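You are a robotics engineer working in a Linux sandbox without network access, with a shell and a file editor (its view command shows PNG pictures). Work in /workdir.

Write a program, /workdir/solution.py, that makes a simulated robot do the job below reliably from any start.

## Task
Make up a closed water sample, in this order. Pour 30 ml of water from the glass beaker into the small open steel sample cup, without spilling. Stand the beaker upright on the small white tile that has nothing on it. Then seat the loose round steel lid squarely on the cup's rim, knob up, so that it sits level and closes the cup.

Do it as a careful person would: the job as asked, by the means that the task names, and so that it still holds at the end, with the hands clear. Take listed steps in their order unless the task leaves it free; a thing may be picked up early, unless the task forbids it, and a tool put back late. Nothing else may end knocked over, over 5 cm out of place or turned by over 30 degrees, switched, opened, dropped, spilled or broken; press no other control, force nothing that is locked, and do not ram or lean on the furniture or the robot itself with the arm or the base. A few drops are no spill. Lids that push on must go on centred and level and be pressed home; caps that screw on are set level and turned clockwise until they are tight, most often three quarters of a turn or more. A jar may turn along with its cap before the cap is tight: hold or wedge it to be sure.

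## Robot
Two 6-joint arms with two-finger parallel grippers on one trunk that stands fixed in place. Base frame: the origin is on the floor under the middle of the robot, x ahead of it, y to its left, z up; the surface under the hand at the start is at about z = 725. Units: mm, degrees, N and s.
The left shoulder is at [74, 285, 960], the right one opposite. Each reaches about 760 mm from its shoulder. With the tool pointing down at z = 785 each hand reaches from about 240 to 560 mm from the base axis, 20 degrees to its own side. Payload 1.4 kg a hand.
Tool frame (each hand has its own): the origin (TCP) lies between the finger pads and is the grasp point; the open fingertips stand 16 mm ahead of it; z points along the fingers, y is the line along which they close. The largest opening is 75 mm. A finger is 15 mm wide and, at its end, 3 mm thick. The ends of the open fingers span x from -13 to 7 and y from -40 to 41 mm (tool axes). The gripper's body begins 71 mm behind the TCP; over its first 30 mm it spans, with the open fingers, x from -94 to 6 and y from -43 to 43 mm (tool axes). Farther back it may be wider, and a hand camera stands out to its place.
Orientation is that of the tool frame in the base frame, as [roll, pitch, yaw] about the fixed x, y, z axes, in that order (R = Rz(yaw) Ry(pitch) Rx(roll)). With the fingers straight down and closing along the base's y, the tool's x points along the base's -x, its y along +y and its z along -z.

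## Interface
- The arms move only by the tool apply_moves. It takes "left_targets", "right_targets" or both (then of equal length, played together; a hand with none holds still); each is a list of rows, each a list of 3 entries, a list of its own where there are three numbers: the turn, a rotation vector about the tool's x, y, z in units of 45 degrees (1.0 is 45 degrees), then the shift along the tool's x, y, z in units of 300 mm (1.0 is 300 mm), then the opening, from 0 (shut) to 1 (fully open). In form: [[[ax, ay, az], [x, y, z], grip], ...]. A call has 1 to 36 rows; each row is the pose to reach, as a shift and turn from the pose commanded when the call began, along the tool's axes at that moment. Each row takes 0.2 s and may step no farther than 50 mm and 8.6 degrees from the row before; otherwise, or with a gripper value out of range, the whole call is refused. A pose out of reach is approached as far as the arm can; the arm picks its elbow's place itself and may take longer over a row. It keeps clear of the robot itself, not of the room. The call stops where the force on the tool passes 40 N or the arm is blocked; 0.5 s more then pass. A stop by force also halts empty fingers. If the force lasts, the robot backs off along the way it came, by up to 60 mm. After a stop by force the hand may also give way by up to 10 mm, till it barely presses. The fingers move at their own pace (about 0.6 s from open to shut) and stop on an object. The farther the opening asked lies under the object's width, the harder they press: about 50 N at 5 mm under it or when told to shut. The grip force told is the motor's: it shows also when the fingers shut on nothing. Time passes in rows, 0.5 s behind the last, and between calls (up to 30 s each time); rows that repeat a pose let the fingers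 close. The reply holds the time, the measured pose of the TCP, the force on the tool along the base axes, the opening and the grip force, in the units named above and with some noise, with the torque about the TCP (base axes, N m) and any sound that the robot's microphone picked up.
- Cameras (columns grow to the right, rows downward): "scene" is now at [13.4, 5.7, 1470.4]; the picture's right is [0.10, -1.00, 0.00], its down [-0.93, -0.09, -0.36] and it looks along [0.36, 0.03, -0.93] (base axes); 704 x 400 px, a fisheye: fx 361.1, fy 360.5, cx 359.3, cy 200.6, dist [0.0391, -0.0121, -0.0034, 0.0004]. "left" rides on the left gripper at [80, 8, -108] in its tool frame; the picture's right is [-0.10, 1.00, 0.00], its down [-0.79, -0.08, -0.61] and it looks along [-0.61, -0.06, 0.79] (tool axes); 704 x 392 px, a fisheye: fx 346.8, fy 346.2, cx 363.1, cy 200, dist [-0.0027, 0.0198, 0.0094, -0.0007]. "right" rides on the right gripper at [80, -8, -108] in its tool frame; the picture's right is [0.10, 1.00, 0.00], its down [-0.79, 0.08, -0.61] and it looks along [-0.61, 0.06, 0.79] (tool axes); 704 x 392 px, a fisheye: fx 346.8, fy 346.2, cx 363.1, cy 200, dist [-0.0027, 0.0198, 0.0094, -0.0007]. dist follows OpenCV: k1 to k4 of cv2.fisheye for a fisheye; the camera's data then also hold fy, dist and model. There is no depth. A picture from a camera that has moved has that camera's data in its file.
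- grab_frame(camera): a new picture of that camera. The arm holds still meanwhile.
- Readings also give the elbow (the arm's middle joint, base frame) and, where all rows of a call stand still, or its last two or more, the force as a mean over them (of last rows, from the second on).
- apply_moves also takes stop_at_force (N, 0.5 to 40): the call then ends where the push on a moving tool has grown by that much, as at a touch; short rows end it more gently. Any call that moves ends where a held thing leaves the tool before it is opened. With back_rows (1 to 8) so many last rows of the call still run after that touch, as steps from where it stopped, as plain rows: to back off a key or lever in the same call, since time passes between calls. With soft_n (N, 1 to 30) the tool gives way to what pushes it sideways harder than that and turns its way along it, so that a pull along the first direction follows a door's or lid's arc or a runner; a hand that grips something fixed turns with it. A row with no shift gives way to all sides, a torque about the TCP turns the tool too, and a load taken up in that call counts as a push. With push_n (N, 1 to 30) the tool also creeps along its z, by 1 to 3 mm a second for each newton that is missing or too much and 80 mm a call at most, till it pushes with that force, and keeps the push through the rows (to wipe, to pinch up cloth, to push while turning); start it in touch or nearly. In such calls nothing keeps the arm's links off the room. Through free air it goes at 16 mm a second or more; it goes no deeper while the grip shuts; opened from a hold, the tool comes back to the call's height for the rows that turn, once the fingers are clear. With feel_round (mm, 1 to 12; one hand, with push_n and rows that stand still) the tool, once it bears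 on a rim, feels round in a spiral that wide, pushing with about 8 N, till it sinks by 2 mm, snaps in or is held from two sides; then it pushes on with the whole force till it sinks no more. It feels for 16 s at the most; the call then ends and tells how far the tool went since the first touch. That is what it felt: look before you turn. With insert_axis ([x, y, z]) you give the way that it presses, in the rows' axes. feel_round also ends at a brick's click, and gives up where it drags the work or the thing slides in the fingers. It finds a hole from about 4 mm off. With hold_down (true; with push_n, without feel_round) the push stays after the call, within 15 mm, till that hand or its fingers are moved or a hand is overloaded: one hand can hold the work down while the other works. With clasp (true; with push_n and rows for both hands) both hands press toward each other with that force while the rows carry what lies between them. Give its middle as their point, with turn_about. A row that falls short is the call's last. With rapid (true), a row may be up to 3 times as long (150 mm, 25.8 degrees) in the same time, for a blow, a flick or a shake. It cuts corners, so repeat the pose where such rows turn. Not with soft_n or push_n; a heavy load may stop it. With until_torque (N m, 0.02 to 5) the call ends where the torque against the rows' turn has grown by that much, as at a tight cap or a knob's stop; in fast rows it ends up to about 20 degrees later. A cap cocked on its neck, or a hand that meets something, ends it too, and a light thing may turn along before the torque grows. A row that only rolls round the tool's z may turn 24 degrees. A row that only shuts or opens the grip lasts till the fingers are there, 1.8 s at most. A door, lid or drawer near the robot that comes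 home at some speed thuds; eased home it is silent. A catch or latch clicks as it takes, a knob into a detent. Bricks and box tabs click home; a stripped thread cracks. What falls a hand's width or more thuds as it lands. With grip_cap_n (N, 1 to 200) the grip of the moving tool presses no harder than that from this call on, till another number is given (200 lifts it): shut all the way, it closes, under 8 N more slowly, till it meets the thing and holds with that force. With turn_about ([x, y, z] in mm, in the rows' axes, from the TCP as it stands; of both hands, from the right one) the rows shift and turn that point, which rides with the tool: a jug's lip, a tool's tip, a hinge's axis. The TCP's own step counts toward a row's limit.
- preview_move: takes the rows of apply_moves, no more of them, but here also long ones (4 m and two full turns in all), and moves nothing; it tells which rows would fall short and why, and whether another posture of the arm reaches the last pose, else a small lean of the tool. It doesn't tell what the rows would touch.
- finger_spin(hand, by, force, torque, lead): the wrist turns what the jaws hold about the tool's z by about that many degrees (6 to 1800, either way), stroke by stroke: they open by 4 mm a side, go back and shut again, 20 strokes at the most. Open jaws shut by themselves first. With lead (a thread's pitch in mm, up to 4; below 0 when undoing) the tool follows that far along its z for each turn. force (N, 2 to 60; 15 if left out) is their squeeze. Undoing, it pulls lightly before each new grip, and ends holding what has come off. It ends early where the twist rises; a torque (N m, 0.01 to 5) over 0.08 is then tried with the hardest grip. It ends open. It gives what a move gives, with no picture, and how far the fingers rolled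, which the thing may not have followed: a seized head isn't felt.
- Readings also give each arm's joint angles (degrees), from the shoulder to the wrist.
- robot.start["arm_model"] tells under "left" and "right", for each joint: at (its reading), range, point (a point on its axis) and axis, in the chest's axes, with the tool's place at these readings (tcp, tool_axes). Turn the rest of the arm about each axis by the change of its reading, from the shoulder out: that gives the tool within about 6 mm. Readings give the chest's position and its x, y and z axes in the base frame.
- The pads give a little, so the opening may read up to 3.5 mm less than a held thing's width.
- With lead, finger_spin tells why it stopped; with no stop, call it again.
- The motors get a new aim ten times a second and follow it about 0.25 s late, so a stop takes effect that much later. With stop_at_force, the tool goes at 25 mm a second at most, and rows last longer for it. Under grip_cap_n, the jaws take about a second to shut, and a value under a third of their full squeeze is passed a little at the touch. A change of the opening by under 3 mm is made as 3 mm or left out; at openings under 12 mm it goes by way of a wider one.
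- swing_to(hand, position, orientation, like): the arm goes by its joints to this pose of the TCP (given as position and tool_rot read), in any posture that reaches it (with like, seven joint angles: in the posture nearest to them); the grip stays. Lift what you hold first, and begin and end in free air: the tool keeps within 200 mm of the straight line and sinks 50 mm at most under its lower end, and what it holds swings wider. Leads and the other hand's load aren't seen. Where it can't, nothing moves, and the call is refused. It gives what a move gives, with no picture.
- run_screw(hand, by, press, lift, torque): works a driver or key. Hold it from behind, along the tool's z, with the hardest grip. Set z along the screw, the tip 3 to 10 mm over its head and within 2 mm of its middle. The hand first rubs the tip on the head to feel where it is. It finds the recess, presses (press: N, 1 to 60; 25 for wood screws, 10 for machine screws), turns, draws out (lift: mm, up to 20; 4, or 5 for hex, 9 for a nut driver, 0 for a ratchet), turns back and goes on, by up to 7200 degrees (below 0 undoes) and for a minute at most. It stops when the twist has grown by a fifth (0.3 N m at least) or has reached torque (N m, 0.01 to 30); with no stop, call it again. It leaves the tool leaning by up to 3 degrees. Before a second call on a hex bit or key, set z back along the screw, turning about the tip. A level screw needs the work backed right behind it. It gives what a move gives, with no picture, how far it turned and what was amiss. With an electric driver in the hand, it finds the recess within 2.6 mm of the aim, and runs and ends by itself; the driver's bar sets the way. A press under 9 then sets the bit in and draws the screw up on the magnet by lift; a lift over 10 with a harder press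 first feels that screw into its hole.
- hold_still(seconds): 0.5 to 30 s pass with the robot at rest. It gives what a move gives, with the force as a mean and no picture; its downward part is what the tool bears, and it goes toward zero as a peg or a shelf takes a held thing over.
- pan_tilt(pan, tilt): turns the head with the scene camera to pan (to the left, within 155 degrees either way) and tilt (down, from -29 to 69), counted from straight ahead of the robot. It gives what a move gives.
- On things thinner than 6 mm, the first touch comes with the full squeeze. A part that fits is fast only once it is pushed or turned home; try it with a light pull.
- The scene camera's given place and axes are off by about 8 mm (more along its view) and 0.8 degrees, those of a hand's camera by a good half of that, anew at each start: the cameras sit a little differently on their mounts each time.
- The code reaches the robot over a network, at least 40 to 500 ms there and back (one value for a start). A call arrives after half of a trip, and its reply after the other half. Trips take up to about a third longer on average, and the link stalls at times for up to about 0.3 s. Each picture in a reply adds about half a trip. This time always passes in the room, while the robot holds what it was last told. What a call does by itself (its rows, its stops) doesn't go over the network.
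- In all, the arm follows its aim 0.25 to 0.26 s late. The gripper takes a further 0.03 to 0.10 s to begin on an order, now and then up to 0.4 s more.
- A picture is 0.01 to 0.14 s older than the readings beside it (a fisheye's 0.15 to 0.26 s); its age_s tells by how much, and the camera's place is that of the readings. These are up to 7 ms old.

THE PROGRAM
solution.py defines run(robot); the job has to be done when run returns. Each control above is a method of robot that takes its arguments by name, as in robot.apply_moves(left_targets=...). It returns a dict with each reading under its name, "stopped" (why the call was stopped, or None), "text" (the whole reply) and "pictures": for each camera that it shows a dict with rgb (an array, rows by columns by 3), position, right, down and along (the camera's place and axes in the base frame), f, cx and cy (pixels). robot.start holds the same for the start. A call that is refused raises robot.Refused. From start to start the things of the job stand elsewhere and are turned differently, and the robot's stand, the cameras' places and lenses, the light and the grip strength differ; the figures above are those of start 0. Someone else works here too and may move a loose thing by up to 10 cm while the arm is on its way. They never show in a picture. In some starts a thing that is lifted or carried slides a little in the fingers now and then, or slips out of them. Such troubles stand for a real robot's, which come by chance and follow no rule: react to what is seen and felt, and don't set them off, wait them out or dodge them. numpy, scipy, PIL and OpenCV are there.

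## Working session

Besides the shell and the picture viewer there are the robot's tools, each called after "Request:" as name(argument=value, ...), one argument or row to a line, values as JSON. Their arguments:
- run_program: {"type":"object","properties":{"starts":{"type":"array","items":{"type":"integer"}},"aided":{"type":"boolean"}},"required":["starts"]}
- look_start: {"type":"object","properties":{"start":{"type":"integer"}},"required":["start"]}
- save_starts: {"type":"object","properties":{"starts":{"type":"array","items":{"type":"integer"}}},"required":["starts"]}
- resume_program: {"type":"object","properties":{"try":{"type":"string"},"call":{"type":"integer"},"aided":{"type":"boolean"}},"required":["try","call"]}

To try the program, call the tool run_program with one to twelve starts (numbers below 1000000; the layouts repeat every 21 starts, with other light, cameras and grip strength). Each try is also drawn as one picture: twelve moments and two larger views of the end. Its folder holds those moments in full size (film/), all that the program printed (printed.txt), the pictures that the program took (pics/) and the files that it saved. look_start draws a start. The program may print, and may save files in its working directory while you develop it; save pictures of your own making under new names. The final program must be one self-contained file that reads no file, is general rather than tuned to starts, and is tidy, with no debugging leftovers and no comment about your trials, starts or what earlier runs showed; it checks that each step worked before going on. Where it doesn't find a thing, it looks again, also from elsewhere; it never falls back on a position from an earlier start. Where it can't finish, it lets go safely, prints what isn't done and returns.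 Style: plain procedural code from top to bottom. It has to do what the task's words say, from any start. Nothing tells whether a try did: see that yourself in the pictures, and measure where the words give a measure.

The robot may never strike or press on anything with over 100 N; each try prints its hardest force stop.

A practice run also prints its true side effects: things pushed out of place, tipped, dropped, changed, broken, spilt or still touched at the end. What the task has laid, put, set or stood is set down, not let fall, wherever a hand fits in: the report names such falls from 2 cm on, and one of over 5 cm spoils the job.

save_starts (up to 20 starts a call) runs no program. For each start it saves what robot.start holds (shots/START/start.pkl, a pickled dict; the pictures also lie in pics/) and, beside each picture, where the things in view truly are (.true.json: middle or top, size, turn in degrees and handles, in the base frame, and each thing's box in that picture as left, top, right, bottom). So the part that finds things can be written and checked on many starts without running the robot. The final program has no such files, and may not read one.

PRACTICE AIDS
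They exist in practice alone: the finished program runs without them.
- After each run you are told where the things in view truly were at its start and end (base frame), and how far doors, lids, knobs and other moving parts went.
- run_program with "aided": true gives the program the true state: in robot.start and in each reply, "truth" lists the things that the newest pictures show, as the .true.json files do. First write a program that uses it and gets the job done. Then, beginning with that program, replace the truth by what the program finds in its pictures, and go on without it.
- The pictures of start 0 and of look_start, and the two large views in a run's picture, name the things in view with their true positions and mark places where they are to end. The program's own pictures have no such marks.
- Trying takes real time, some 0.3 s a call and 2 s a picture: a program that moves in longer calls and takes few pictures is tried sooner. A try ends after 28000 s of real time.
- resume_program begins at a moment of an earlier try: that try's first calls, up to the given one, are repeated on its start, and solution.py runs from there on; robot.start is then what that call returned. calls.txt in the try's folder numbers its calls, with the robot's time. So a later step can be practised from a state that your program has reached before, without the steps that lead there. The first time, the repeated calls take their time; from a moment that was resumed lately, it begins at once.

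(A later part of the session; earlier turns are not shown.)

```bash
cd /workdir; ls; wc -l prog.py; sed -n 1,330p prog.py
```

```text
__pycache__
crops.py
data.py
dev.py
draw.py
ed.py
exp_head.py
exp_pour.py
exp_pour2.py
exp_pour3.py
final.py
kin.py
mont.py
pics
plan1.py
prog.py
prog_018.py
prog_019.py
prog_021.py
prog_022.py
runs
see.py
sheet.py
shots
solution.py
start0
strip.py
t1.py
t2.py
t3.py
t4.py
t5.py
t_bk.py
t_bk2.py
t_clear.py
t_clear2.py
t_det.py
t_elb.py
t_elb2.py
t_feas.py
t_feas2.py
t_feas3.py
t_feas4.py
t_feas_base.py
t_fing.py
t_fing2.py
t_fing3.py
t_geo.py
t_lev.py
t_lid.py
t_rad.py
t_rad2.py
t_rad3.py
t_sp.py
t_sp2.py
t_sp3.py
t_stat.py
t_sur.py
t_sur2.py
t_sur3.py
t_vol.py
tools_list.py
view
vis.py
wrap.py
1071 prog.py
"""Pour 30 ml from the beaker into the cup, stand the beaker on the empty tile, put the lid on the cup.

The left hand works the beaker while the right hand's camera watches; the right hand then moves the lid.
The arms' readings are a few degrees off, so every fine move is steered by outlines fitted to pictures.
Lengths are in mm, angles in degrees, volumes in ml.
"""
import cv2
import numpy as np
from scipy.spatial.transform import Rotation

UP = np.array([0.0, 0.0, 1.0])
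LEVEL = np.eye(3)
ROUND = np.arange(0, 360, 7.5)

SAMPLE = 30.0
BENCH = 725.0
BEAKER_R, BEAKER_H, SPOUT = 34.2, 95.0, 3.3
CUP_R, CUP_IN, CUP_H, CUP_FLOOR = 31.2, 25.9, 41.0, 1.0
LID_R, LID_H, KNOB_R, KNOB_H = 32.55, 3.5, 6.0, 15.5
TILE_HALF, TILE_H = np.array([105.0, 68.0]), 6.0
ML_PER_MM, ML_PER_DEGREE = np.pi * CUP_IN ** 2 / 1000, 4.3

PARK = dict(left=[250.0, 430.0, 1000.0], right=[250.0, -430.0, 1000.0])
SHOULDER = dict(left=np.array([60.0, 300.0, 0.0]), right=np.array([60.0, -300.0, 0.0]))
LENS = dict(left=np.array([80.0, 8.0, -108.0]), right=np.array([80.0, -8.0, -108.0]))
FINGER = np.array([[[6.2, 37.5, 15.5], [-4.8, 37.5, 15.5]], [[-8.8, 37.5, 11.6], [-26.8, 37.5, -12.0]],
                   [[8.2, 39.4, 12.2], [8.2, 43.0, -7.8]], [[8.2, 43.8, -12.8], [8.2, 53.2, -35.8]]])
BULK = np.array([[80, 0, -108], [-70, 0, -88], [-20, 40, -88], [-20, -40, -88], [-15, 40, -25], [-15, -40, -25]])
BULK_RADIUS = np.array([35, 32, 32, 32, 15, 15])
DECK_EDGE, DECK_TOP = 163.0, 860.0

HELD = dict(left="beaker", right="lid")
HELD_WIDTH = dict(left=(63, 74), right=(6, 15))
POUR_PITCH, POUR_SIDE, REACH_PITCH = 34, 55, 25
SURE_FAR = dict(beaker=0.68, cup=0.82, lid=0.9, tile=1.25)
SURE_NEAR = dict(beaker=0.4, cup=0.55, lid=0.55, tile=0.8)

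STATE, ARM, PLACE, YAW, LOST = {}, {}, {}, {}, set()


class Trouble(Exception):
    """A step did not work out."""


def note(*a): pass  #DEV


# ---------------------------------------------------------------- geometry

def turn(degrees):
    return Rotation.from_rotvec(np.array(degrees, float), degrees=True).as_matrix()


def turn_of(R):
    return Rotation.from_matrix(R).as_rotvec(degrees=True)


def norm(v):
    return np.linalg.norm(v)


def unit(v):
    return v / (np.linalg.norm(v, axis=-1, keepdims=True) + 1e-12)


def heading(angle):
    a = np.radians(angle)
    return np.stack([np.cos(a), np.sin(a), 0 * a], -1)


def azimuth(v):
    return np.degrees(np.arctan2(v[1], v[0]))


def wrap(angle):
    return (angle + 180) % 360 - 180


def between(a, b):
    """The least rotation that takes direction a to direction b."""
    axis = np.cross(a, b)
    return turn(unit(axis) * np.degrees(np.arctan2(norm(axis), a @ b)))


def pointing(toward, pitch):
    """Tool orientation with the fingers toward that azimuth and that far below the horizontal."""
    return Rotation.from_euler("xyz", [180, 90 - pitch, 180 + toward], degrees=True).as_matrix()


def at_height(point, height):
    return np.array([point[0], point[1], BENCH + height])


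def grid(*spans):
    axes = [np.linspace(-half, half, 2 * int(np.ceil(half / step)) + 1) for half, step in spans]
    return np.stack(np.meshgrid(*axes, indexing="ij"), -1).reshape(-1, len(spans))


# ---------------------------------------------------------------- outlines
# A shape gives curves (points, tangents, kind of edge) for a thing at centre, turned by R.
# The centre of beaker, cup and lid is that of the rim; the beaker's x axis points to its spout.

def ring(centre, R, radius, angles=ROUND):
    points = centre + (np.reshape(radius, (-1, 1)) * heading(angles)) @ R.T
    return points, unit(np.gradient(points, axis=0))


def segment(a, b, n):
    return np.linspace(a, b, n), np.tile(unit(b - a), (n, 1))


def rim_shape(cam, centre, R, angles=ROUND):
    radius = BEAKER_R + SPOUT * np.maximum(0, 1 - np.abs(wrap(angles)) / 18)
    return [(*ring(centre, R, radius, angles), "dark")]


def beaker_shape(cam, centre, R):
    eye = (cam["at"] - centre) @ R
    half = np.degrees(np.arccos(min(BEAKER_R / norm(eye[:2]), 0.9)))
    front = azimuth(eye) + np.linspace(-half, half, 24)
    sides = ring(centre, R, BEAKER_R, front)[0][[0, -1]]
    return [*rim_shape(cam, centre, R), (*ring(centre - 92.5 * R[:, 2], R, BEAKER_R, front), "step"),
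            *[(*segment(p - 8 * R[:, 2], p - 88 * R[:, 2], 20), "step") for p in sides]]


def cup_shape(cam, centre, R):
    return [(*ring(centre, R, radius), "step") for radius in (CUP_R, CUP_IN)]


def lid_shape(cam, centre, R):
    knob = centre + KNOB_H * R[:, 2]
    return [(*ring(centre, R, LID_R), "step"),
            (*ring(knob, between(UP, unit(cam["at"] - knob)), KNOB_R, ROUND[::4]), "step")]


def tile_shape(cam, centre, R):
    corners = [centre + R[:, :2] @ (TILE_HALF * s) for s in ((1, 1), (-1, 1), (-1, -1), (1, -1))]
    return [(*segment(0.95 * a + 0.05 * b, 0.05 * a + 0.95 * b, 14), "step")
            for a, b in zip(corners, corners[1:] + corners[:1])]


def finger_shape(cam, centre, R):
    return [(*segment(*(centre + (edge * [1, side, 1]) @ R.T), 12), "step") for side in (-1, 1) for edge in FINGER]


SHAPE = dict(cup=cup_shape, beaker=beaker_shape, lid=lid_shape, tile=tile_shape)
HEIGHT = dict(beaker=BEAKER_H, cup=CUP_H, lid=LID_H, tile=TILE_H)


# ---------------------------------------------------------------- pictures

def camera(picture):
    """The camera's data, with maps of how clearly and which way steps and dark lines run in its picture."""
    rgb = picture["rgb"].astype(np.float32)
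    log = cv2.GaussianBlur(np.log(rgb + 15), (0, 0), 0.8)
    gy, gx = np.gradient(log, axis=(0, 1))
    size = (gx * gx + gy * gy).sum(-1)
    step = np.dstack([(gx * gx - gy * gy).sum(-1), 2 * (gx * gy).sum(-1)]) / (size + 12 * np.median(size))[..., None]
    xy, xx = np.gradient(gx.mean(-1))
    yy = np.gradient(gy.mean(-1), axis=0)
    bend = np.hypot(xx - yy, 2 * xy)
    dark = np.dstack([xx - yy, 2 * xy]) / np.hypot(bend, 6 * np.median(bend))[..., None]
    axes = np.array([picture["right"], picture["down"], picture["along"]]).T
    return dict(soft=cv2.GaussianBlur(rgb, (0, 0), 0.6), step=step, dark=dark, light=log.mean(-1),
                blue=log[..., 2] - log[..., 0], free=np.pad(np.ones_like(size[4:-4, 4:-4]), 4),
                rgb=rgb,  #DEV
                at=np.array(picture["position"], float), R=Rotation.from_matrix(axes).as_matrix(),
                dist=[float(k) for k in picture["dist"]], **{k: float(picture[k]) for k in ("f", "fy", "cx", "cy")})


def masked(cam, outline):
    """The camera with the part of its picture that a thing with this outline hides left out."""
    hidden = cv2.fillPoly(np.zeros_like(cam["free"]), [np.int32(np.round(project(cam, outline)))], 1)
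    free = cam["free"] * (1 - cv2.dilate(hidden, np.ones((5, 5))))
    return dict(cam, free=free, step=cam["step"] * free[..., None])


def pixel(cam, x, y, z):
    """Column and row of points given along the fisheye camera's own axes."""
    r = np.sqrt(x * x + y * y) + 1e-6
    t = np.arctan2(r, z)
    t2, k = t * t, cam["dist"]
    d = t * (1 + t2 * (k[0] + t2 * (k[1] + t2 * (k[2] + t2 * k[3])))) / r
    return x * d * cam["f"] + cam["cx"], y * d * cam["fy"] + cam["cy"]


def project(cam, points):
    return np.stack(pixel(cam, *np.moveaxis((points - cam["at"]) @ cam["R"], -1, 0)), -1)


def sample(image, uv):
    return cv2.remap(image, uv.astype(np.float32), None, cv2.INTER_LINEAR)


def across(cam, points, tangents):
    uv = project(cam, points)
    t = unit(project(cam, points + 0.1 * tangents) - uv)
    return uv, t, t[:, ::-1] * [1, -1]


def match(cam, curves, shifts=np.zeros((1, 3))):
    """How well the curves follow edges of the picture, for each shift of them."""
    parts = np.array_split(np.float32(shifts @ cam["R"]).T[..., None], len(shifts) // 500 + 1, axis=1)
    total = 0
    for points, tangents, kind in curves:
        n = across(cam, points, tangents)[2]
        way = np.float32([n[:, 0] ** 2 - n[:, 1] ** 2, 2 * n[:, 0] * n[:, 1]]).T.ravel()
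        q = np.float32((points - cam["at"]) @ cam["R"]).T[:, None]
        total += np.concatenate([cv2.remap(cam[kind], *pixel(cam, *(q + part)), cv2.INTER_LINEAR)
                                 .reshape(-1, len(way)) @ way for part in parts])
    return total / sum(len(curve[0]) for curve in curves)


def edges(cam, points, tangents, kind, reach):
    """The edge next to each point of a curve: its pixel, its normal and how clear it is."""
    uv, t, n = across(cam, points, tangents)
    s = np.arange(-reach - 2, reach + 2.01, 0.5)
    p = np.mean([sample(cam["soft"], uv[:, None] + s[:, None] * n[:, None] + k * t[:, None])
                 for k in (-1.2, 0, 1.2)], 0)
    if kind == "step":
        g = np.linalg.norm(p[:, 5:-3] - p[:, 3:-5] + 0.5 * (p[:, 6:-2] - p[:, 2:-6]), axis=-1)
    else:
        g = np.maximum((np.minimum(p[:, 8:], p[:, :-8]) - p[:, 4:-4]).sum(-1), 0)
    s, row = s[4:-4], np.arange(len(uv))
    clear = g ** 2 / (g ** 2 + 12.0 ** 2)
    peak = (g[:, 1:-1] >= g[:, :-2]) & (g[:, 1:-1] > g[:, 2:])
    i = 1 + (peak * (clear * g ** 0.3 * np.exp(-(s / reach) ** 2))[:, 1:-1]).argmax(1)
    a, b, c = g[row, i - 1], g[row, i], g[row, i + 1]
    offset = s[i] + np.clip(0.25 * (a - c) / np.minimum(a - 2 * b + c, -1e-6), -0.5, 0.5)
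    found = uv + offset[:, None] * n
    return found, n, clear[row, i] * peak.any(1) * sample(cam["free"], found[None])[0]


def fit(cam, shape, centre, R, shift=20, tilt=5, spin=0.01, reaches=(5, 4, 3, 2, 2)):
    """Draw a shape onto the edges near it; shift, tilt and spin say how unsure the given pose is.

    Returns the centre, the rotation and the share of the outline in view that lies on a clear edge.
    """
    def curves(x):
        return shape(cam, centre + x[:3], R @ turn(x[3:]))

    def misfit(x):
        return ((project(cam, np.concatenate([c[0] for c in curves(x)])) - found) * normal).sum(1)

    x, prior = np.zeros(6), 1 / np.array([shift, shift, shift, tilt, tilt, spin]) ** 2
    for reach in reaches:
        found, normal, clear = map(np.concatenate, zip(*[edges(cam, *c, reach) for c in curves(x)]))
        r = misfit(x)
        J = np.stack([(misfit(x + 0.1 * e) - r) / 0.1 for e in np.eye(6)], 1)
        d = np.zeros(6)
        for scale in reach / np.array([1, 2, 3, 3]):
            w = clear / (1 + ((r + J @ d) / scale) ** 2) ** 2
            d = -np.linalg.solve(J.T @ (w[:, None] * J) + np.diag(prior), J.T @ (w * r) + prior * x)
        x = x + d
    visible = max(sample(cam["free"], found[None]).mean(), 0.5)
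    return centre + x[:3], R @ turn(x[3:]), float(np.mean(clear * np.exp(-((r + J @ d) / 0.9) ** 2)) / visible)


def best(fits):
    return max(fits, key=lambda f: f[2])


def track(cam, shape, centre, R, span, lean=0, **unsure):
    """Find a shape again within span mm and lean degrees of where it is expected."""
    distance = norm(centre - cam["at"])
    shifts = grid((span, distance / 240), (span, distance / 240), (span, distance / 40))
    shifts = shifts @ between(UP, unit(cam["at"] - centre)).T
    starts = []
    for tilt in grid((lean, 5), (lean, 5), (0, 1)):
        score = match(cam, shape(cam, centre, R @ turn(tilt)), shifts)
        starts.append((centre + shifts[score.argmax()], R @ turn(tilt), score.max()))
    starts.sort(key=lambda s: -s[2])
    return best(fit(cam, shape, *s[:2], **unsure) for s in starts[:4])


def peaks(cam, shape, centre, blocks, shifts):
    """The best place for an upright shape in each block, best first."""
    found = []
    for block in centre + blocks:
        score = match(cam, shape(cam, block, LEVEL), shifts)
        found.append((block + shifts[score.argmax()], score.max()))
    return sorted(found, key=lambda f: -f[1])


def looks_like(cam, kind, centre):
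    """A bonus for the signs beyond its outline that this is the thing: bench around it, and its shine inside."""
    around = project(cam, ring(at_height(centre, 10), LEVEL, 70)[0])[None]
    heights = (10, 50, 90) if kind == "beaker" else (HEIGHT[kind],)
    inside = np.concatenate([ring(at_height(centre, h), LEVEL, np.resize([10, 15, 20], 48))[0] for h in heights])
    paler = sample(cam["light"], project(cam, inside)[None]) - np.median(sample(cam["light"], around))
    low, middle, spread = np.percentile(paler, 20), np.median(paler), paler.std()
    shine = dict(lid=low > 0.2, cup=low < 0.2 < spread, beaker=0.05 < middle < 0.4 and spread < 0.24)[kind]
    bench = np.median(sample(cam["blue"], around)) > 0.15 * np.percentile(cam["blue"], 90)
    return 0.1 * bench + 0.1 * shine + 0.1 * (bench and shine)


def find_tile(cam, centre, half, yaws):
    """The plainest white oblong of the tile's size within half (x, y) of centre: its place, turn and score."""
    mm = 4
    points = centre + grid((half[0] + 140, mm), (half[1] + 140, mm), (0, 1))
    points = points.reshape(len(np.unique(points[:, 0])), -1, 3)
    light, blue = (sample(cam[layer], project(cam, points)) for layer in ("light", "blue"))
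    bench = blue > 0.5 * np.percentile(blue, 90)
    white = ~bench & (light > np.median(light[bench]) + 0.5)
    plain = white & (np.hypot(*np.gradient(light)) < 0.06)
    offsets = grid((140, mm), (140, mm), (0, 1))
    found = []
    for yaw in yaws:
        out = (np.abs(offsets @ turn(yaw * UP))[:, :2] - TILE_HALF).max(1).reshape(71, 71)
        inner, border = out < -8, (out > 4) & (out < 20)
        score = (cv2.filter2D(np.float32(plain) - bench, -1, inner / inner.sum())
                 + cv2.filter2D(np.float32(bench) - white, -1, border / border.sum()))[35:-35, 35:-35]
        found.append((points[35:-35, 35:-35].reshape(-1, 3)[score.argmax()], turn(yaw * UP), score.max()))
    return best(found)


def spout_votes(cam, centre, R):
    """For every second degree round the beaker's axis from R, how much the picture speaks for the spout being there."""
    angles = np.arange(0, 360, 2)
    centre, R, _ = fit(cam, rim_shape, centre, R, tilt=3, reaches=(3, 2, 2))
    score = np.array([match(cam, rim_shape(cam, centre, R @ turn(a * UP), angles))[0] for a in angles])
    return score - score.mean()


def verdict(votes):
    """The spout's angle, and by how much it leads all others."""
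    note('spout', wrap(2 * votes.argmax()), 'lead %.3f' % (votes.max() - np.roll(votes, -votes.argmax())[13:-12].max()))  #DEV
    return wrap(2 * votes.argmax()), votes.max() - np.roll(votes, -votes.argmax())[13:-12].max()
```

```bash
cd /workdir; sed -n 330,720p prog.py
```

```text
def water_in_cup(cam, known):
    """The amount in the cup, read off the water's edge on the far wall at or above the known amount; or None."""
    depths = max(3.5, known / ML_PER_MM - 1.5) + np.arange(-1.25, 12, 0.25)
    around = heading(azimuth(PLACE["cup"] - cam["at"]) + np.linspace(-55, 55, 56))
    wall = at_height(PLACE["cup"], CUP_FLOOR) + CUP_IN * around + depths[:, None, None] * UP
    ray = cam["at"] - wall
    mouth = wall + ray * (PLACE["cup"][2] - wall[..., 2:]) / ray[..., 2:]
    visible = (np.linalg.norm(mouth - PLACE["cup"], axis=-1) < CUP_IN - 1.5)[:-10]
    grey = cv2.blur(sample(cam["soft"], project(cam, wall)).mean(-1), (1, 3))
    paler = np.tanh((grey[2:-8] - grey[8:-2]) / 8)
    score = (paler * visible).sum(1) / (visible.sum(1) + 5)
    top = score >= 0.85 * score.max()
    top &= np.abs(np.arange(len(score)) - score.argmax()) < 6
    note('   water %.1f ml score %.2f' % (depths[5:-5][top].mean() * ML_PER_MM if top.any() else -1, score.max()))  #DEV
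    return depths[5:-5][top].mean() * ML_PER_MM if score.max() > 0.3 else None


def levelled(cam, seen, R, place):
    """The camera in the frame in which a thing seen there and turned by R stands upright at place."""
    Q = between(R[:, 2], UP)
    return dict(cam, at=place + Q @ (cam["at"] - seen), R=Q @ cam["R"])


# ---------------------------------------------------------------- arms

def pose(hand):
    reply = STATE["reply"]
    return (np.array(reply[hand + "_position"], float),
            Rotation.from_euler("xyz", reply[hand + "_tool_rot"], degrees=True).as_matrix())


def width(hand):
    return STATE["reply"][hand + "_gripper_width"]


def rows(hand, poses):
    """Rows that take the measured pose to these poses; the command keeps its lead over the reading."""
    p0, R0 = pose(hand)
    return {hand + "_targets": [[(turn_of(R0.T @ R) / 45).tolist(), (R0.T @ (p - p0) / 300).tolist(), ARM[hand]["grip"]]
                                for p, R in poses]}


def radial(hand, point):
    return azimuth(point - SHOULDER[hand])


def reachable(hand, poses, margin=12):
    """Whether the arm can go through the poses, with a margin both to its own body and to its full stretch."""
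    probes = [(p + margin * way, R) for p, R in poses for way in (heading(180), heading(radial(hand, p)))]
    return "every row is in reach" in STATE["robot"].preview_move(**rows(hand, probes))["text"]


def workable(hand, poses, place, others=()):
    """Whether the hand reaches the poses, keeps off the other things and sees the place past the robot's deck."""
    near = at_height(place, 0) + BEAKER_R * heading(180)
    for p, R in poses:
        eye = p + R @ LENS[hand]
        if np.interp(DECK_TOP, [near[2], eye[2]], [near[0], eye[0]]) < DECK_EDGE:
            return False
        for other in others:
            x, y, z = (p + BULK @ R.T - PLACE[other]).T
            if (np.hypot(np.maximum(np.hypot(x, y) - BEAKER_R, 0), np.maximum(z, 0)) < BULK_RADIUS).any():
                return False
    return reachable(hand, poses)


def play(hand, poses, **options):
    """Play the poses in one call. Tells whether the arm got near the last of them."""
    reply = STATE["reply"] = STATE["robot"].apply_moves(**rows(hand, poses), **options)
    if 'out of reach' in reply['text']: note('SHORT', reply['text'].split('can: ')[1].split('\n')[0])  #DEV
    if reply["stopped"] and not options:
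        raise Trouble(f"the {hand} arm was stopped: {reply['stopped']}")
    return "out of reach" not in reply["text"] or norm(poses[-1][0] - pose(hand)[0]) < 20


def path(start, poses, step):
    """Poses at most step mm, or a fifth as many degrees, apart."""
    dense = []
    for (p0, R0), (p1, R1) in zip([start, *poses], poses):
        spin = turn_of(R0.T @ R1)
        n = int(max(norm(p1 - p0), 5 * norm(spin)) / step) + 1
        dense += [(p0 + (p1 - p0) * i / n, R0 @ turn(spin * i / n)) for i in range(1, n + 1)]
    return dense


def move(hand, *poses, step=25, tries=0, within=1.0):
    """Go through the poses, then correct the soft arm's lag up to tries times, till it reads within so many mm."""
    p, R = poses[-1]
    while poses:
        poses = path(pose(hand), poses, step)
        if not play(hand, poses[:36]):
            raise Trouble(f"the {hand} arm fell short of its goal")
        poses = poses[36:]
    for _ in range(tries):
        here, turned = pose(hand)
        if max(norm(p - here), 2.5 * norm(turn_of(turned.T @ R))) < within:
            break
        play(hand, path((here, turned), [(p, R)], min(step, 10))[:36])
    note('   move', hand, p, 'err', p - pose(hand)[0], turn_of(R @ pose(hand)[1].T), 'F', STATE['reply'][hand + '_force'], 'w', width(hand))  #DEV


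def back_off(hand, shift, step=20):
    """Shift the hand by as much of this as the arm reaches."""
    p, R = pose(hand)
    play(hand, path((p, R), [(p + shift, R)], step))


def set_grip(hand, opening):
    ARM[hand]["grip"] = opening
    play(hand, [pose(hand)] * 4)


def press_down(hand, seconds, **options):
    """Let the hand sink till what it holds bears on something."""
    p = pose(hand)[0]  #DEV
    play(hand, [pose(hand)] * int(5 * seconds), insert_axis=(-UP @ pose(hand)[1]).tolist(), **options)
    note('press', pose(hand)[0] - p, STATE['reply'][hand + '_force'], STATE['reply']['stopped'], [l for l in STATE['reply']['text'].split('\n') if not l.startswith(('left_', 'right_', 'chest', 'head', 'time'))])  #DEV


def wait(seconds):
    STATE["reply"] = STATE["robot"].hold_still(seconds=seconds)


def look(name):
    cam = camera(STATE["robot"].grab_frame(camera=name)["pictures"][name])
    if name in ARM:
        cam["at"] = cam["at"] - pose(name)[1] @ ARM[name]["mount"]
    return cam


def calibrate(hand):
    """Learn how the camera sits on its mount from where it shows the open fingers."""
    p, R = pose(hand)
    seen, _, quality = track(look(hand), finger_shape, p, R, 16, tilt=0.01)
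    note('mount', hand, R.T @ (seen - p), '%.2f' % quality)  #DEV
    if quality > ARM[hand]["mount quality"]:
        ARM[hand].update({"mount": ARM[hand]["mount"] + R.T @ (seen - p), "mount quality": quality})


def park(hand):
    """Lift the hand and take it to its own side, out of the head camera's view; a held beaker stays upright."""
    beaker = hand == "left" and ARM[hand]["hold"]
    rise = BENCH + (145 if beaker else 190) - pose(hand)[0][2]
    if rise > 5:
        back_off(hand, rise * UP, 15)
    if beaker:
        steer([stand_pose(np.array([440, 240, BENCH]), -15, 90)], step=15)
    else:
        move(hand, (np.array(PARK[hand]), pointing(0, 90)))


# ---------------------------------------------------------------- finding things

def survey():
    """Find the lost things with the head camera, turning the head for another look while one is in doubt."""
    middle, scores = np.array([470.0, -60.0, BENCH]), {kind: 0 for kind in SHAPE if kind in LOST}
    for pan, tilt in ((0, 62), (25, 55), (-25, 55)):
        doubtful = [kind for kind in scores if scores[kind] < SURE_FAR[kind]]
        if not doubtful:
            break
        STATE["reply"] = STATE["robot"].pan_tilt(pan=pan, tilt=tilt)
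        cam = STATE["overview"] = look("scene")
        for kind in doubtful:
            if kind == "tile":
                centre, R, score = find_tile(cam, middle + TILE_H * UP, (300, 400), range(0, 180, 3))
            else:
                found = peaks(cam, SHAPE[kind], middle + HEIGHT[kind] * UP, grid((300, 100), (450, 100), (0, 1)),
                              grid((50, 2.5), (50, 2.5), (0, 1)))
                centre, R, score = best((c, LEVEL, s + looks_like(cam, kind, c) - 0.15 * taken(kind, c))
                                        for c, s in found)
            note('survey', kind, centre, '%.2f' % score)  #DEV
            if score > scores[kind]:
                scores[kind], PLACE[kind], YAW[kind] = score, centre, azimuth(R[:, 0])
    LOST.difference_update(kind for kind in scores if scores[kind] > 0.7 * SURE_FAR[kind])
    if LOST:
        raise Trouble("can't find the " + " and the ".join(sorted(LOST)))


def lost(kind):
    LOST.add(kind)
    return Trouble(f"the hand's camera doesn't show the {kind}")


def resting(kind, point):
    """The place of a thing that rests under that point: on the bench, or the lid on the cup."""
    on_cup = kind == "lid" and norm((point - PLACE["cup"])[:2]) < 30
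    return at_height(point, HEIGHT[kind] + CUP_H * on_cup)


def taken(kind, place):
    """Whether another round thing is known to stand at that place."""
    return any(norm((place - PLACE[other])[:2]) < 45 for other in PLACE if other not in (kind, "tile"))


def find(cam, kind):
    """Fit the thing in a hand's picture, within 15 cm of where it was last seen; None if it isn't there."""
    if kind == "tile":
        centre, R, _ = find_tile(cam, PLACE[kind], (130, 130), YAW[kind] + np.arange(-30, 31, 3))
        centre, R, quality = fit(cam, tile_shape, centre, R, spin=5, reaches=(12, 8, 5, 3, 2, 2))
    else:
        shape = rim_shape if kind == "beaker" else SHAPE[kind]
        found = peaks(cam, shape, PLACE[kind], grid((120, 60), (120, 60), (0, 1)), grid((30, 1.5), (30, 1.5), (24, 8)))
        found = [c for c, _ in found if norm(c - PLACE[kind]) < 30 or not taken(kind, c)]
        centre, R, quality = best(track(cam, shape, c, LEVEL, 5, 4) for c in found[:3])
    note('find', kind, centre, turn_of(between(UP, R[:, 2])), '%.2f' % quality)  #DEV
    if quality < SURE_NEAR[kind]:
        return None
    PLACE[kind], YAW[kind] = resting(kind, centre), azimuth(R[:, 0])
    return centre, R


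def follow(cam, kind, centre, R, span, lean=0, **unsure):
    """Track a thing that should be close to where it was."""
    centre, R, quality = track(cam, SHAPE[kind], centre, R, span, lean, **unsure)
    note('  follow', kind, centre, turn_of(between(UP, R[:, 2])), '%.2f' % quality)  #DEV
    if quality < 0.55 * SURE_NEAR[kind]:
        raise Trouble(f"the {kind} isn't where it was")
    return centre, R


def go_and_view(hand, poses, place, **how):
    """Move to the first of the poses from which the hand's camera can see the place."""
    for candidate in poses:
        if workable(hand, [candidate], place):
            return move(hand, candidate, **how)
    raise Trouble(f"the {hand} arm can't reach a place to look from")


def hover(hand, side):
    """Bring the hand's camera over the thing that this hand is to take."""
    place = PLACE[HELD[hand]]
    lens = LENS[hand] + dict(left=210, right=245)[hand] * unit(np.array([-0.4, 0, 1]))
    pitches = (85, 72, 60, 50) if side == 0 and hand == "left" else (72, 60, 85, 100, 115, 50)
    turns = [pointing(radial(hand, place) + side + by, pitch) for pitch in pitches for by in (0, -35, 35)]
    go_and_view(hand, [(place - R @ lens, R) for R in turns], place)
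    if ARM[hand]["mount quality"] < 0.6:
        calibrate(hand)


def look_down(hand):
    """Fit the thing from above; look again if it has been moved, and from elsewhere if it doesn't show."""
    kind = HELD[hand]
    for side in (0, 0, 30, -30):
        expected = PLACE[kind]
        hover(hand, side)
        found = find(look(hand), kind)
        if found and norm(PLACE[kind] - expected) < 45:
            return found
    raise lost(kind)


def watch(kind, point, sides, distance):
    """Put the right camera aslant over the point, at the first of the azimuths that shows the thing, and fit it."""
    views = [(point + distance * (0.74 * heading(side) + 0.67 * UP), pointing(side + 180 - by, pitch))
             for side in sides for by, pitch in ((55, 67), (48, 60))]
    for first in (0, 2, 4):
        poses = [(eye - R @ LENS["right"], R) for eye, R in views[first:] + views[:first]]
        go_and_view("right", poses, point, tries=1, within=5)
        wait(1)
        found = find(look("right"), kind)
        if found:
            return dict(kind=kind, seen=found[0], R=found[1])
    raise lost(kind)


# ---------------------------------------------------------------- holding
# A hold is a held thing's pose in the tool frame.

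def hold_of(hand_pose, centre, R):
    p, T = hand_pose
    return T.T @ (centre - p), T.T @ R


def hand_for(hold, centre, R):
    T = R @ hold[1].T
    return centre - T @ hold[0], T


def held_side(hold):
    """The azimuth of the held thing's x axis, which is the beaker's spout, counted from the way the fingers point."""
    return wrap(90 - azimuth(hold[1][1]))


def carried(hand):
    p, T = pose(hand)
    return p + T @ ARM[hand]["hold"][0], T @ ARM[hand]["hold"][1]


def gripping(hand):
    return HELD_WIDTH[hand][0] < width(hand) < HELD_WIDTH[hand][1] and ARM[hand]["grip"] == 0


def check_hold(hand):
    """See how the thing now sits in the fingers."""
    if not gripping(hand):
        raise Trouble(f"the {HELD[hand]} isn't in the fingers")
    new = hold_of(pose(hand), *follow(look(hand), HELD[hand], *carried(hand), 12, 4))
    note('hold', new[0], new[0] - ARM[hand]['hold'][0], turn_of(ARM[hand]['hold'][1].T @ new[1]), width(hand))  #DEV
    ARM[hand]["hold"] = new


def pick_up(hand, centre, R, height):
    set_grip(hand, 0)
    if not gripping(hand):
        raise Trouble(f"the fingers didn't close on the {HELD[hand]}")
    p, T = pose(hand)
    ARM[hand].update(hold=hold_of((p, T), centre, R), origin=(p, T))
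    move(hand, (p + height * UP, T), step=10, tries=2, within=4)
    check_hold(hand)


def let_go(hand, away):
    if ARM[hand]["hold"]:
        PLACE[HELD[hand]] = resting(HELD[hand], carried(hand)[0])
    ARM[hand]["hold"] = None
    set_grip(hand, 1)
    back_off(hand, away, 7)


def set_down(hand, p, T):
    """Lower the held thing to the bench at about this pose of the hand, and let it go."""
    move(hand, (p + 10 * UP, T), step=8, tries=2, within=3)
    press_down(hand, 2.5, push_n=3)
    let_go(hand, 75 * UP)


def put_back(hand):
    """Set a held thing down where it was taken from."""
    p, T = ARM[hand]["origin"]
    park(hand)
    move(hand, (at_height(p, 145), T), step=15, tries=1, within=5)
    set_down(hand, p, T)


# ---------------------------------------------------------------- taking the beaker

def see_beaker():
    """Fit the beaker from above, and from further sides till it is clear where its spout is; tells whether it is."""
    centre, R = look_down("left")
    votes = 0
    for count, side in enumerate((0, -30, 25, -55, 50)):
        if side:
            hover("left", side)
        cam = look("left")
        centre, R, _ = track(cam, rim_shape, centre, R, 14, 4)
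        votes = votes + np.roll(spout_votes(cam, centre, R), round(azimuth(R[:, 0]) / 2))
        spout, lead = verdict(votes)
        centre, R = follow(cam, "beaker", centre, between(UP, R[:, 2]) @ turn(spout * UP), 1)
        if count > 0 and lead > 0.15:
            break
    return centre, R, lead > 0.15


def grasp_pose(centre, R, toward, pitch, back=0, up=0):
    upright, depth = between(UP, R[:, 2]), np.interp(pitch, [REACH_PITCH, POUR_PITCH, 45, 90], [22, 43, 43, 26])
    return centre + upright @ ((up - depth) * UP - (back + 1) * heading(toward)), upright @ pointing(toward, pitch)


def grasp_path(centre, toward, pitch):
    centre = at_height(centre, BEAKER_H)
    return [grasp_pose(centre, LEVEL, toward, pitch, *offset) for offset in ((52, 55), (52, 0), (0, 0), (0, 35))]


def grasp_beaker(centre, R, toward, pitch, height):
    """Bring the fingers round the beaker from behind, steering by the left camera, and lift it."""
    note('grasp', toward, pitch, 'rel', wrap(toward - radial('left', centre)))  #DEV
    steeper = max(pitch, 48)
    for lean, back, up, span, within in ((steeper, 52, 58, 18, 4), (pitch, 50, 12, 12, 2), (pitch, 40, 0, 6, 1),
                                         (pitch, 20, 0, 5, 1)):
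        move("left", grasp_pose(centre, R, toward, lean, back, up), step=15, tries=3, within=within)
        centre, R = follow(look("left"), "beaker", centre, R, span, 2.5, tilt=2)
    move("left", grasp_pose(centre, R, toward, pitch), step=6, tries=2)
    pick_up("left", centre, R, height)
    return centre, R


def free_spot(centre):
    """The beaker's own place if that is at an easy distance from the shoulder, else bare bench nearby that is."""
    def cost(spot):
        cam = STATE["overview"]
        ground = np.concatenate([at_height(c, 0) + grid((50, 5), (50, 5), (0, 1)) for c in (spot, (spot + centre) / 2)])
        covered = sample(cam["blue"], project(cam, ground)[None]) < 0.4 * np.percentile(cam["blue"], 90)
        crowded = min(norm((spot - PLACE[other])[:2]) for other in ("cup", "lid")) < 130
        return norm(spot - centre) + 1000 * (covered.mean() + crowded)

    if 330 < norm((centre - SHOULDER["left"])[:2]) < 470:
        return centre
    sides = radial("left", centre) + np.arange(-24, 25, 6)
    return min((SHOULDER["left"] + r * heading(side) + centre[2] * UP for r in (360, 400, 440) for side in sides),
               key=cost)
```

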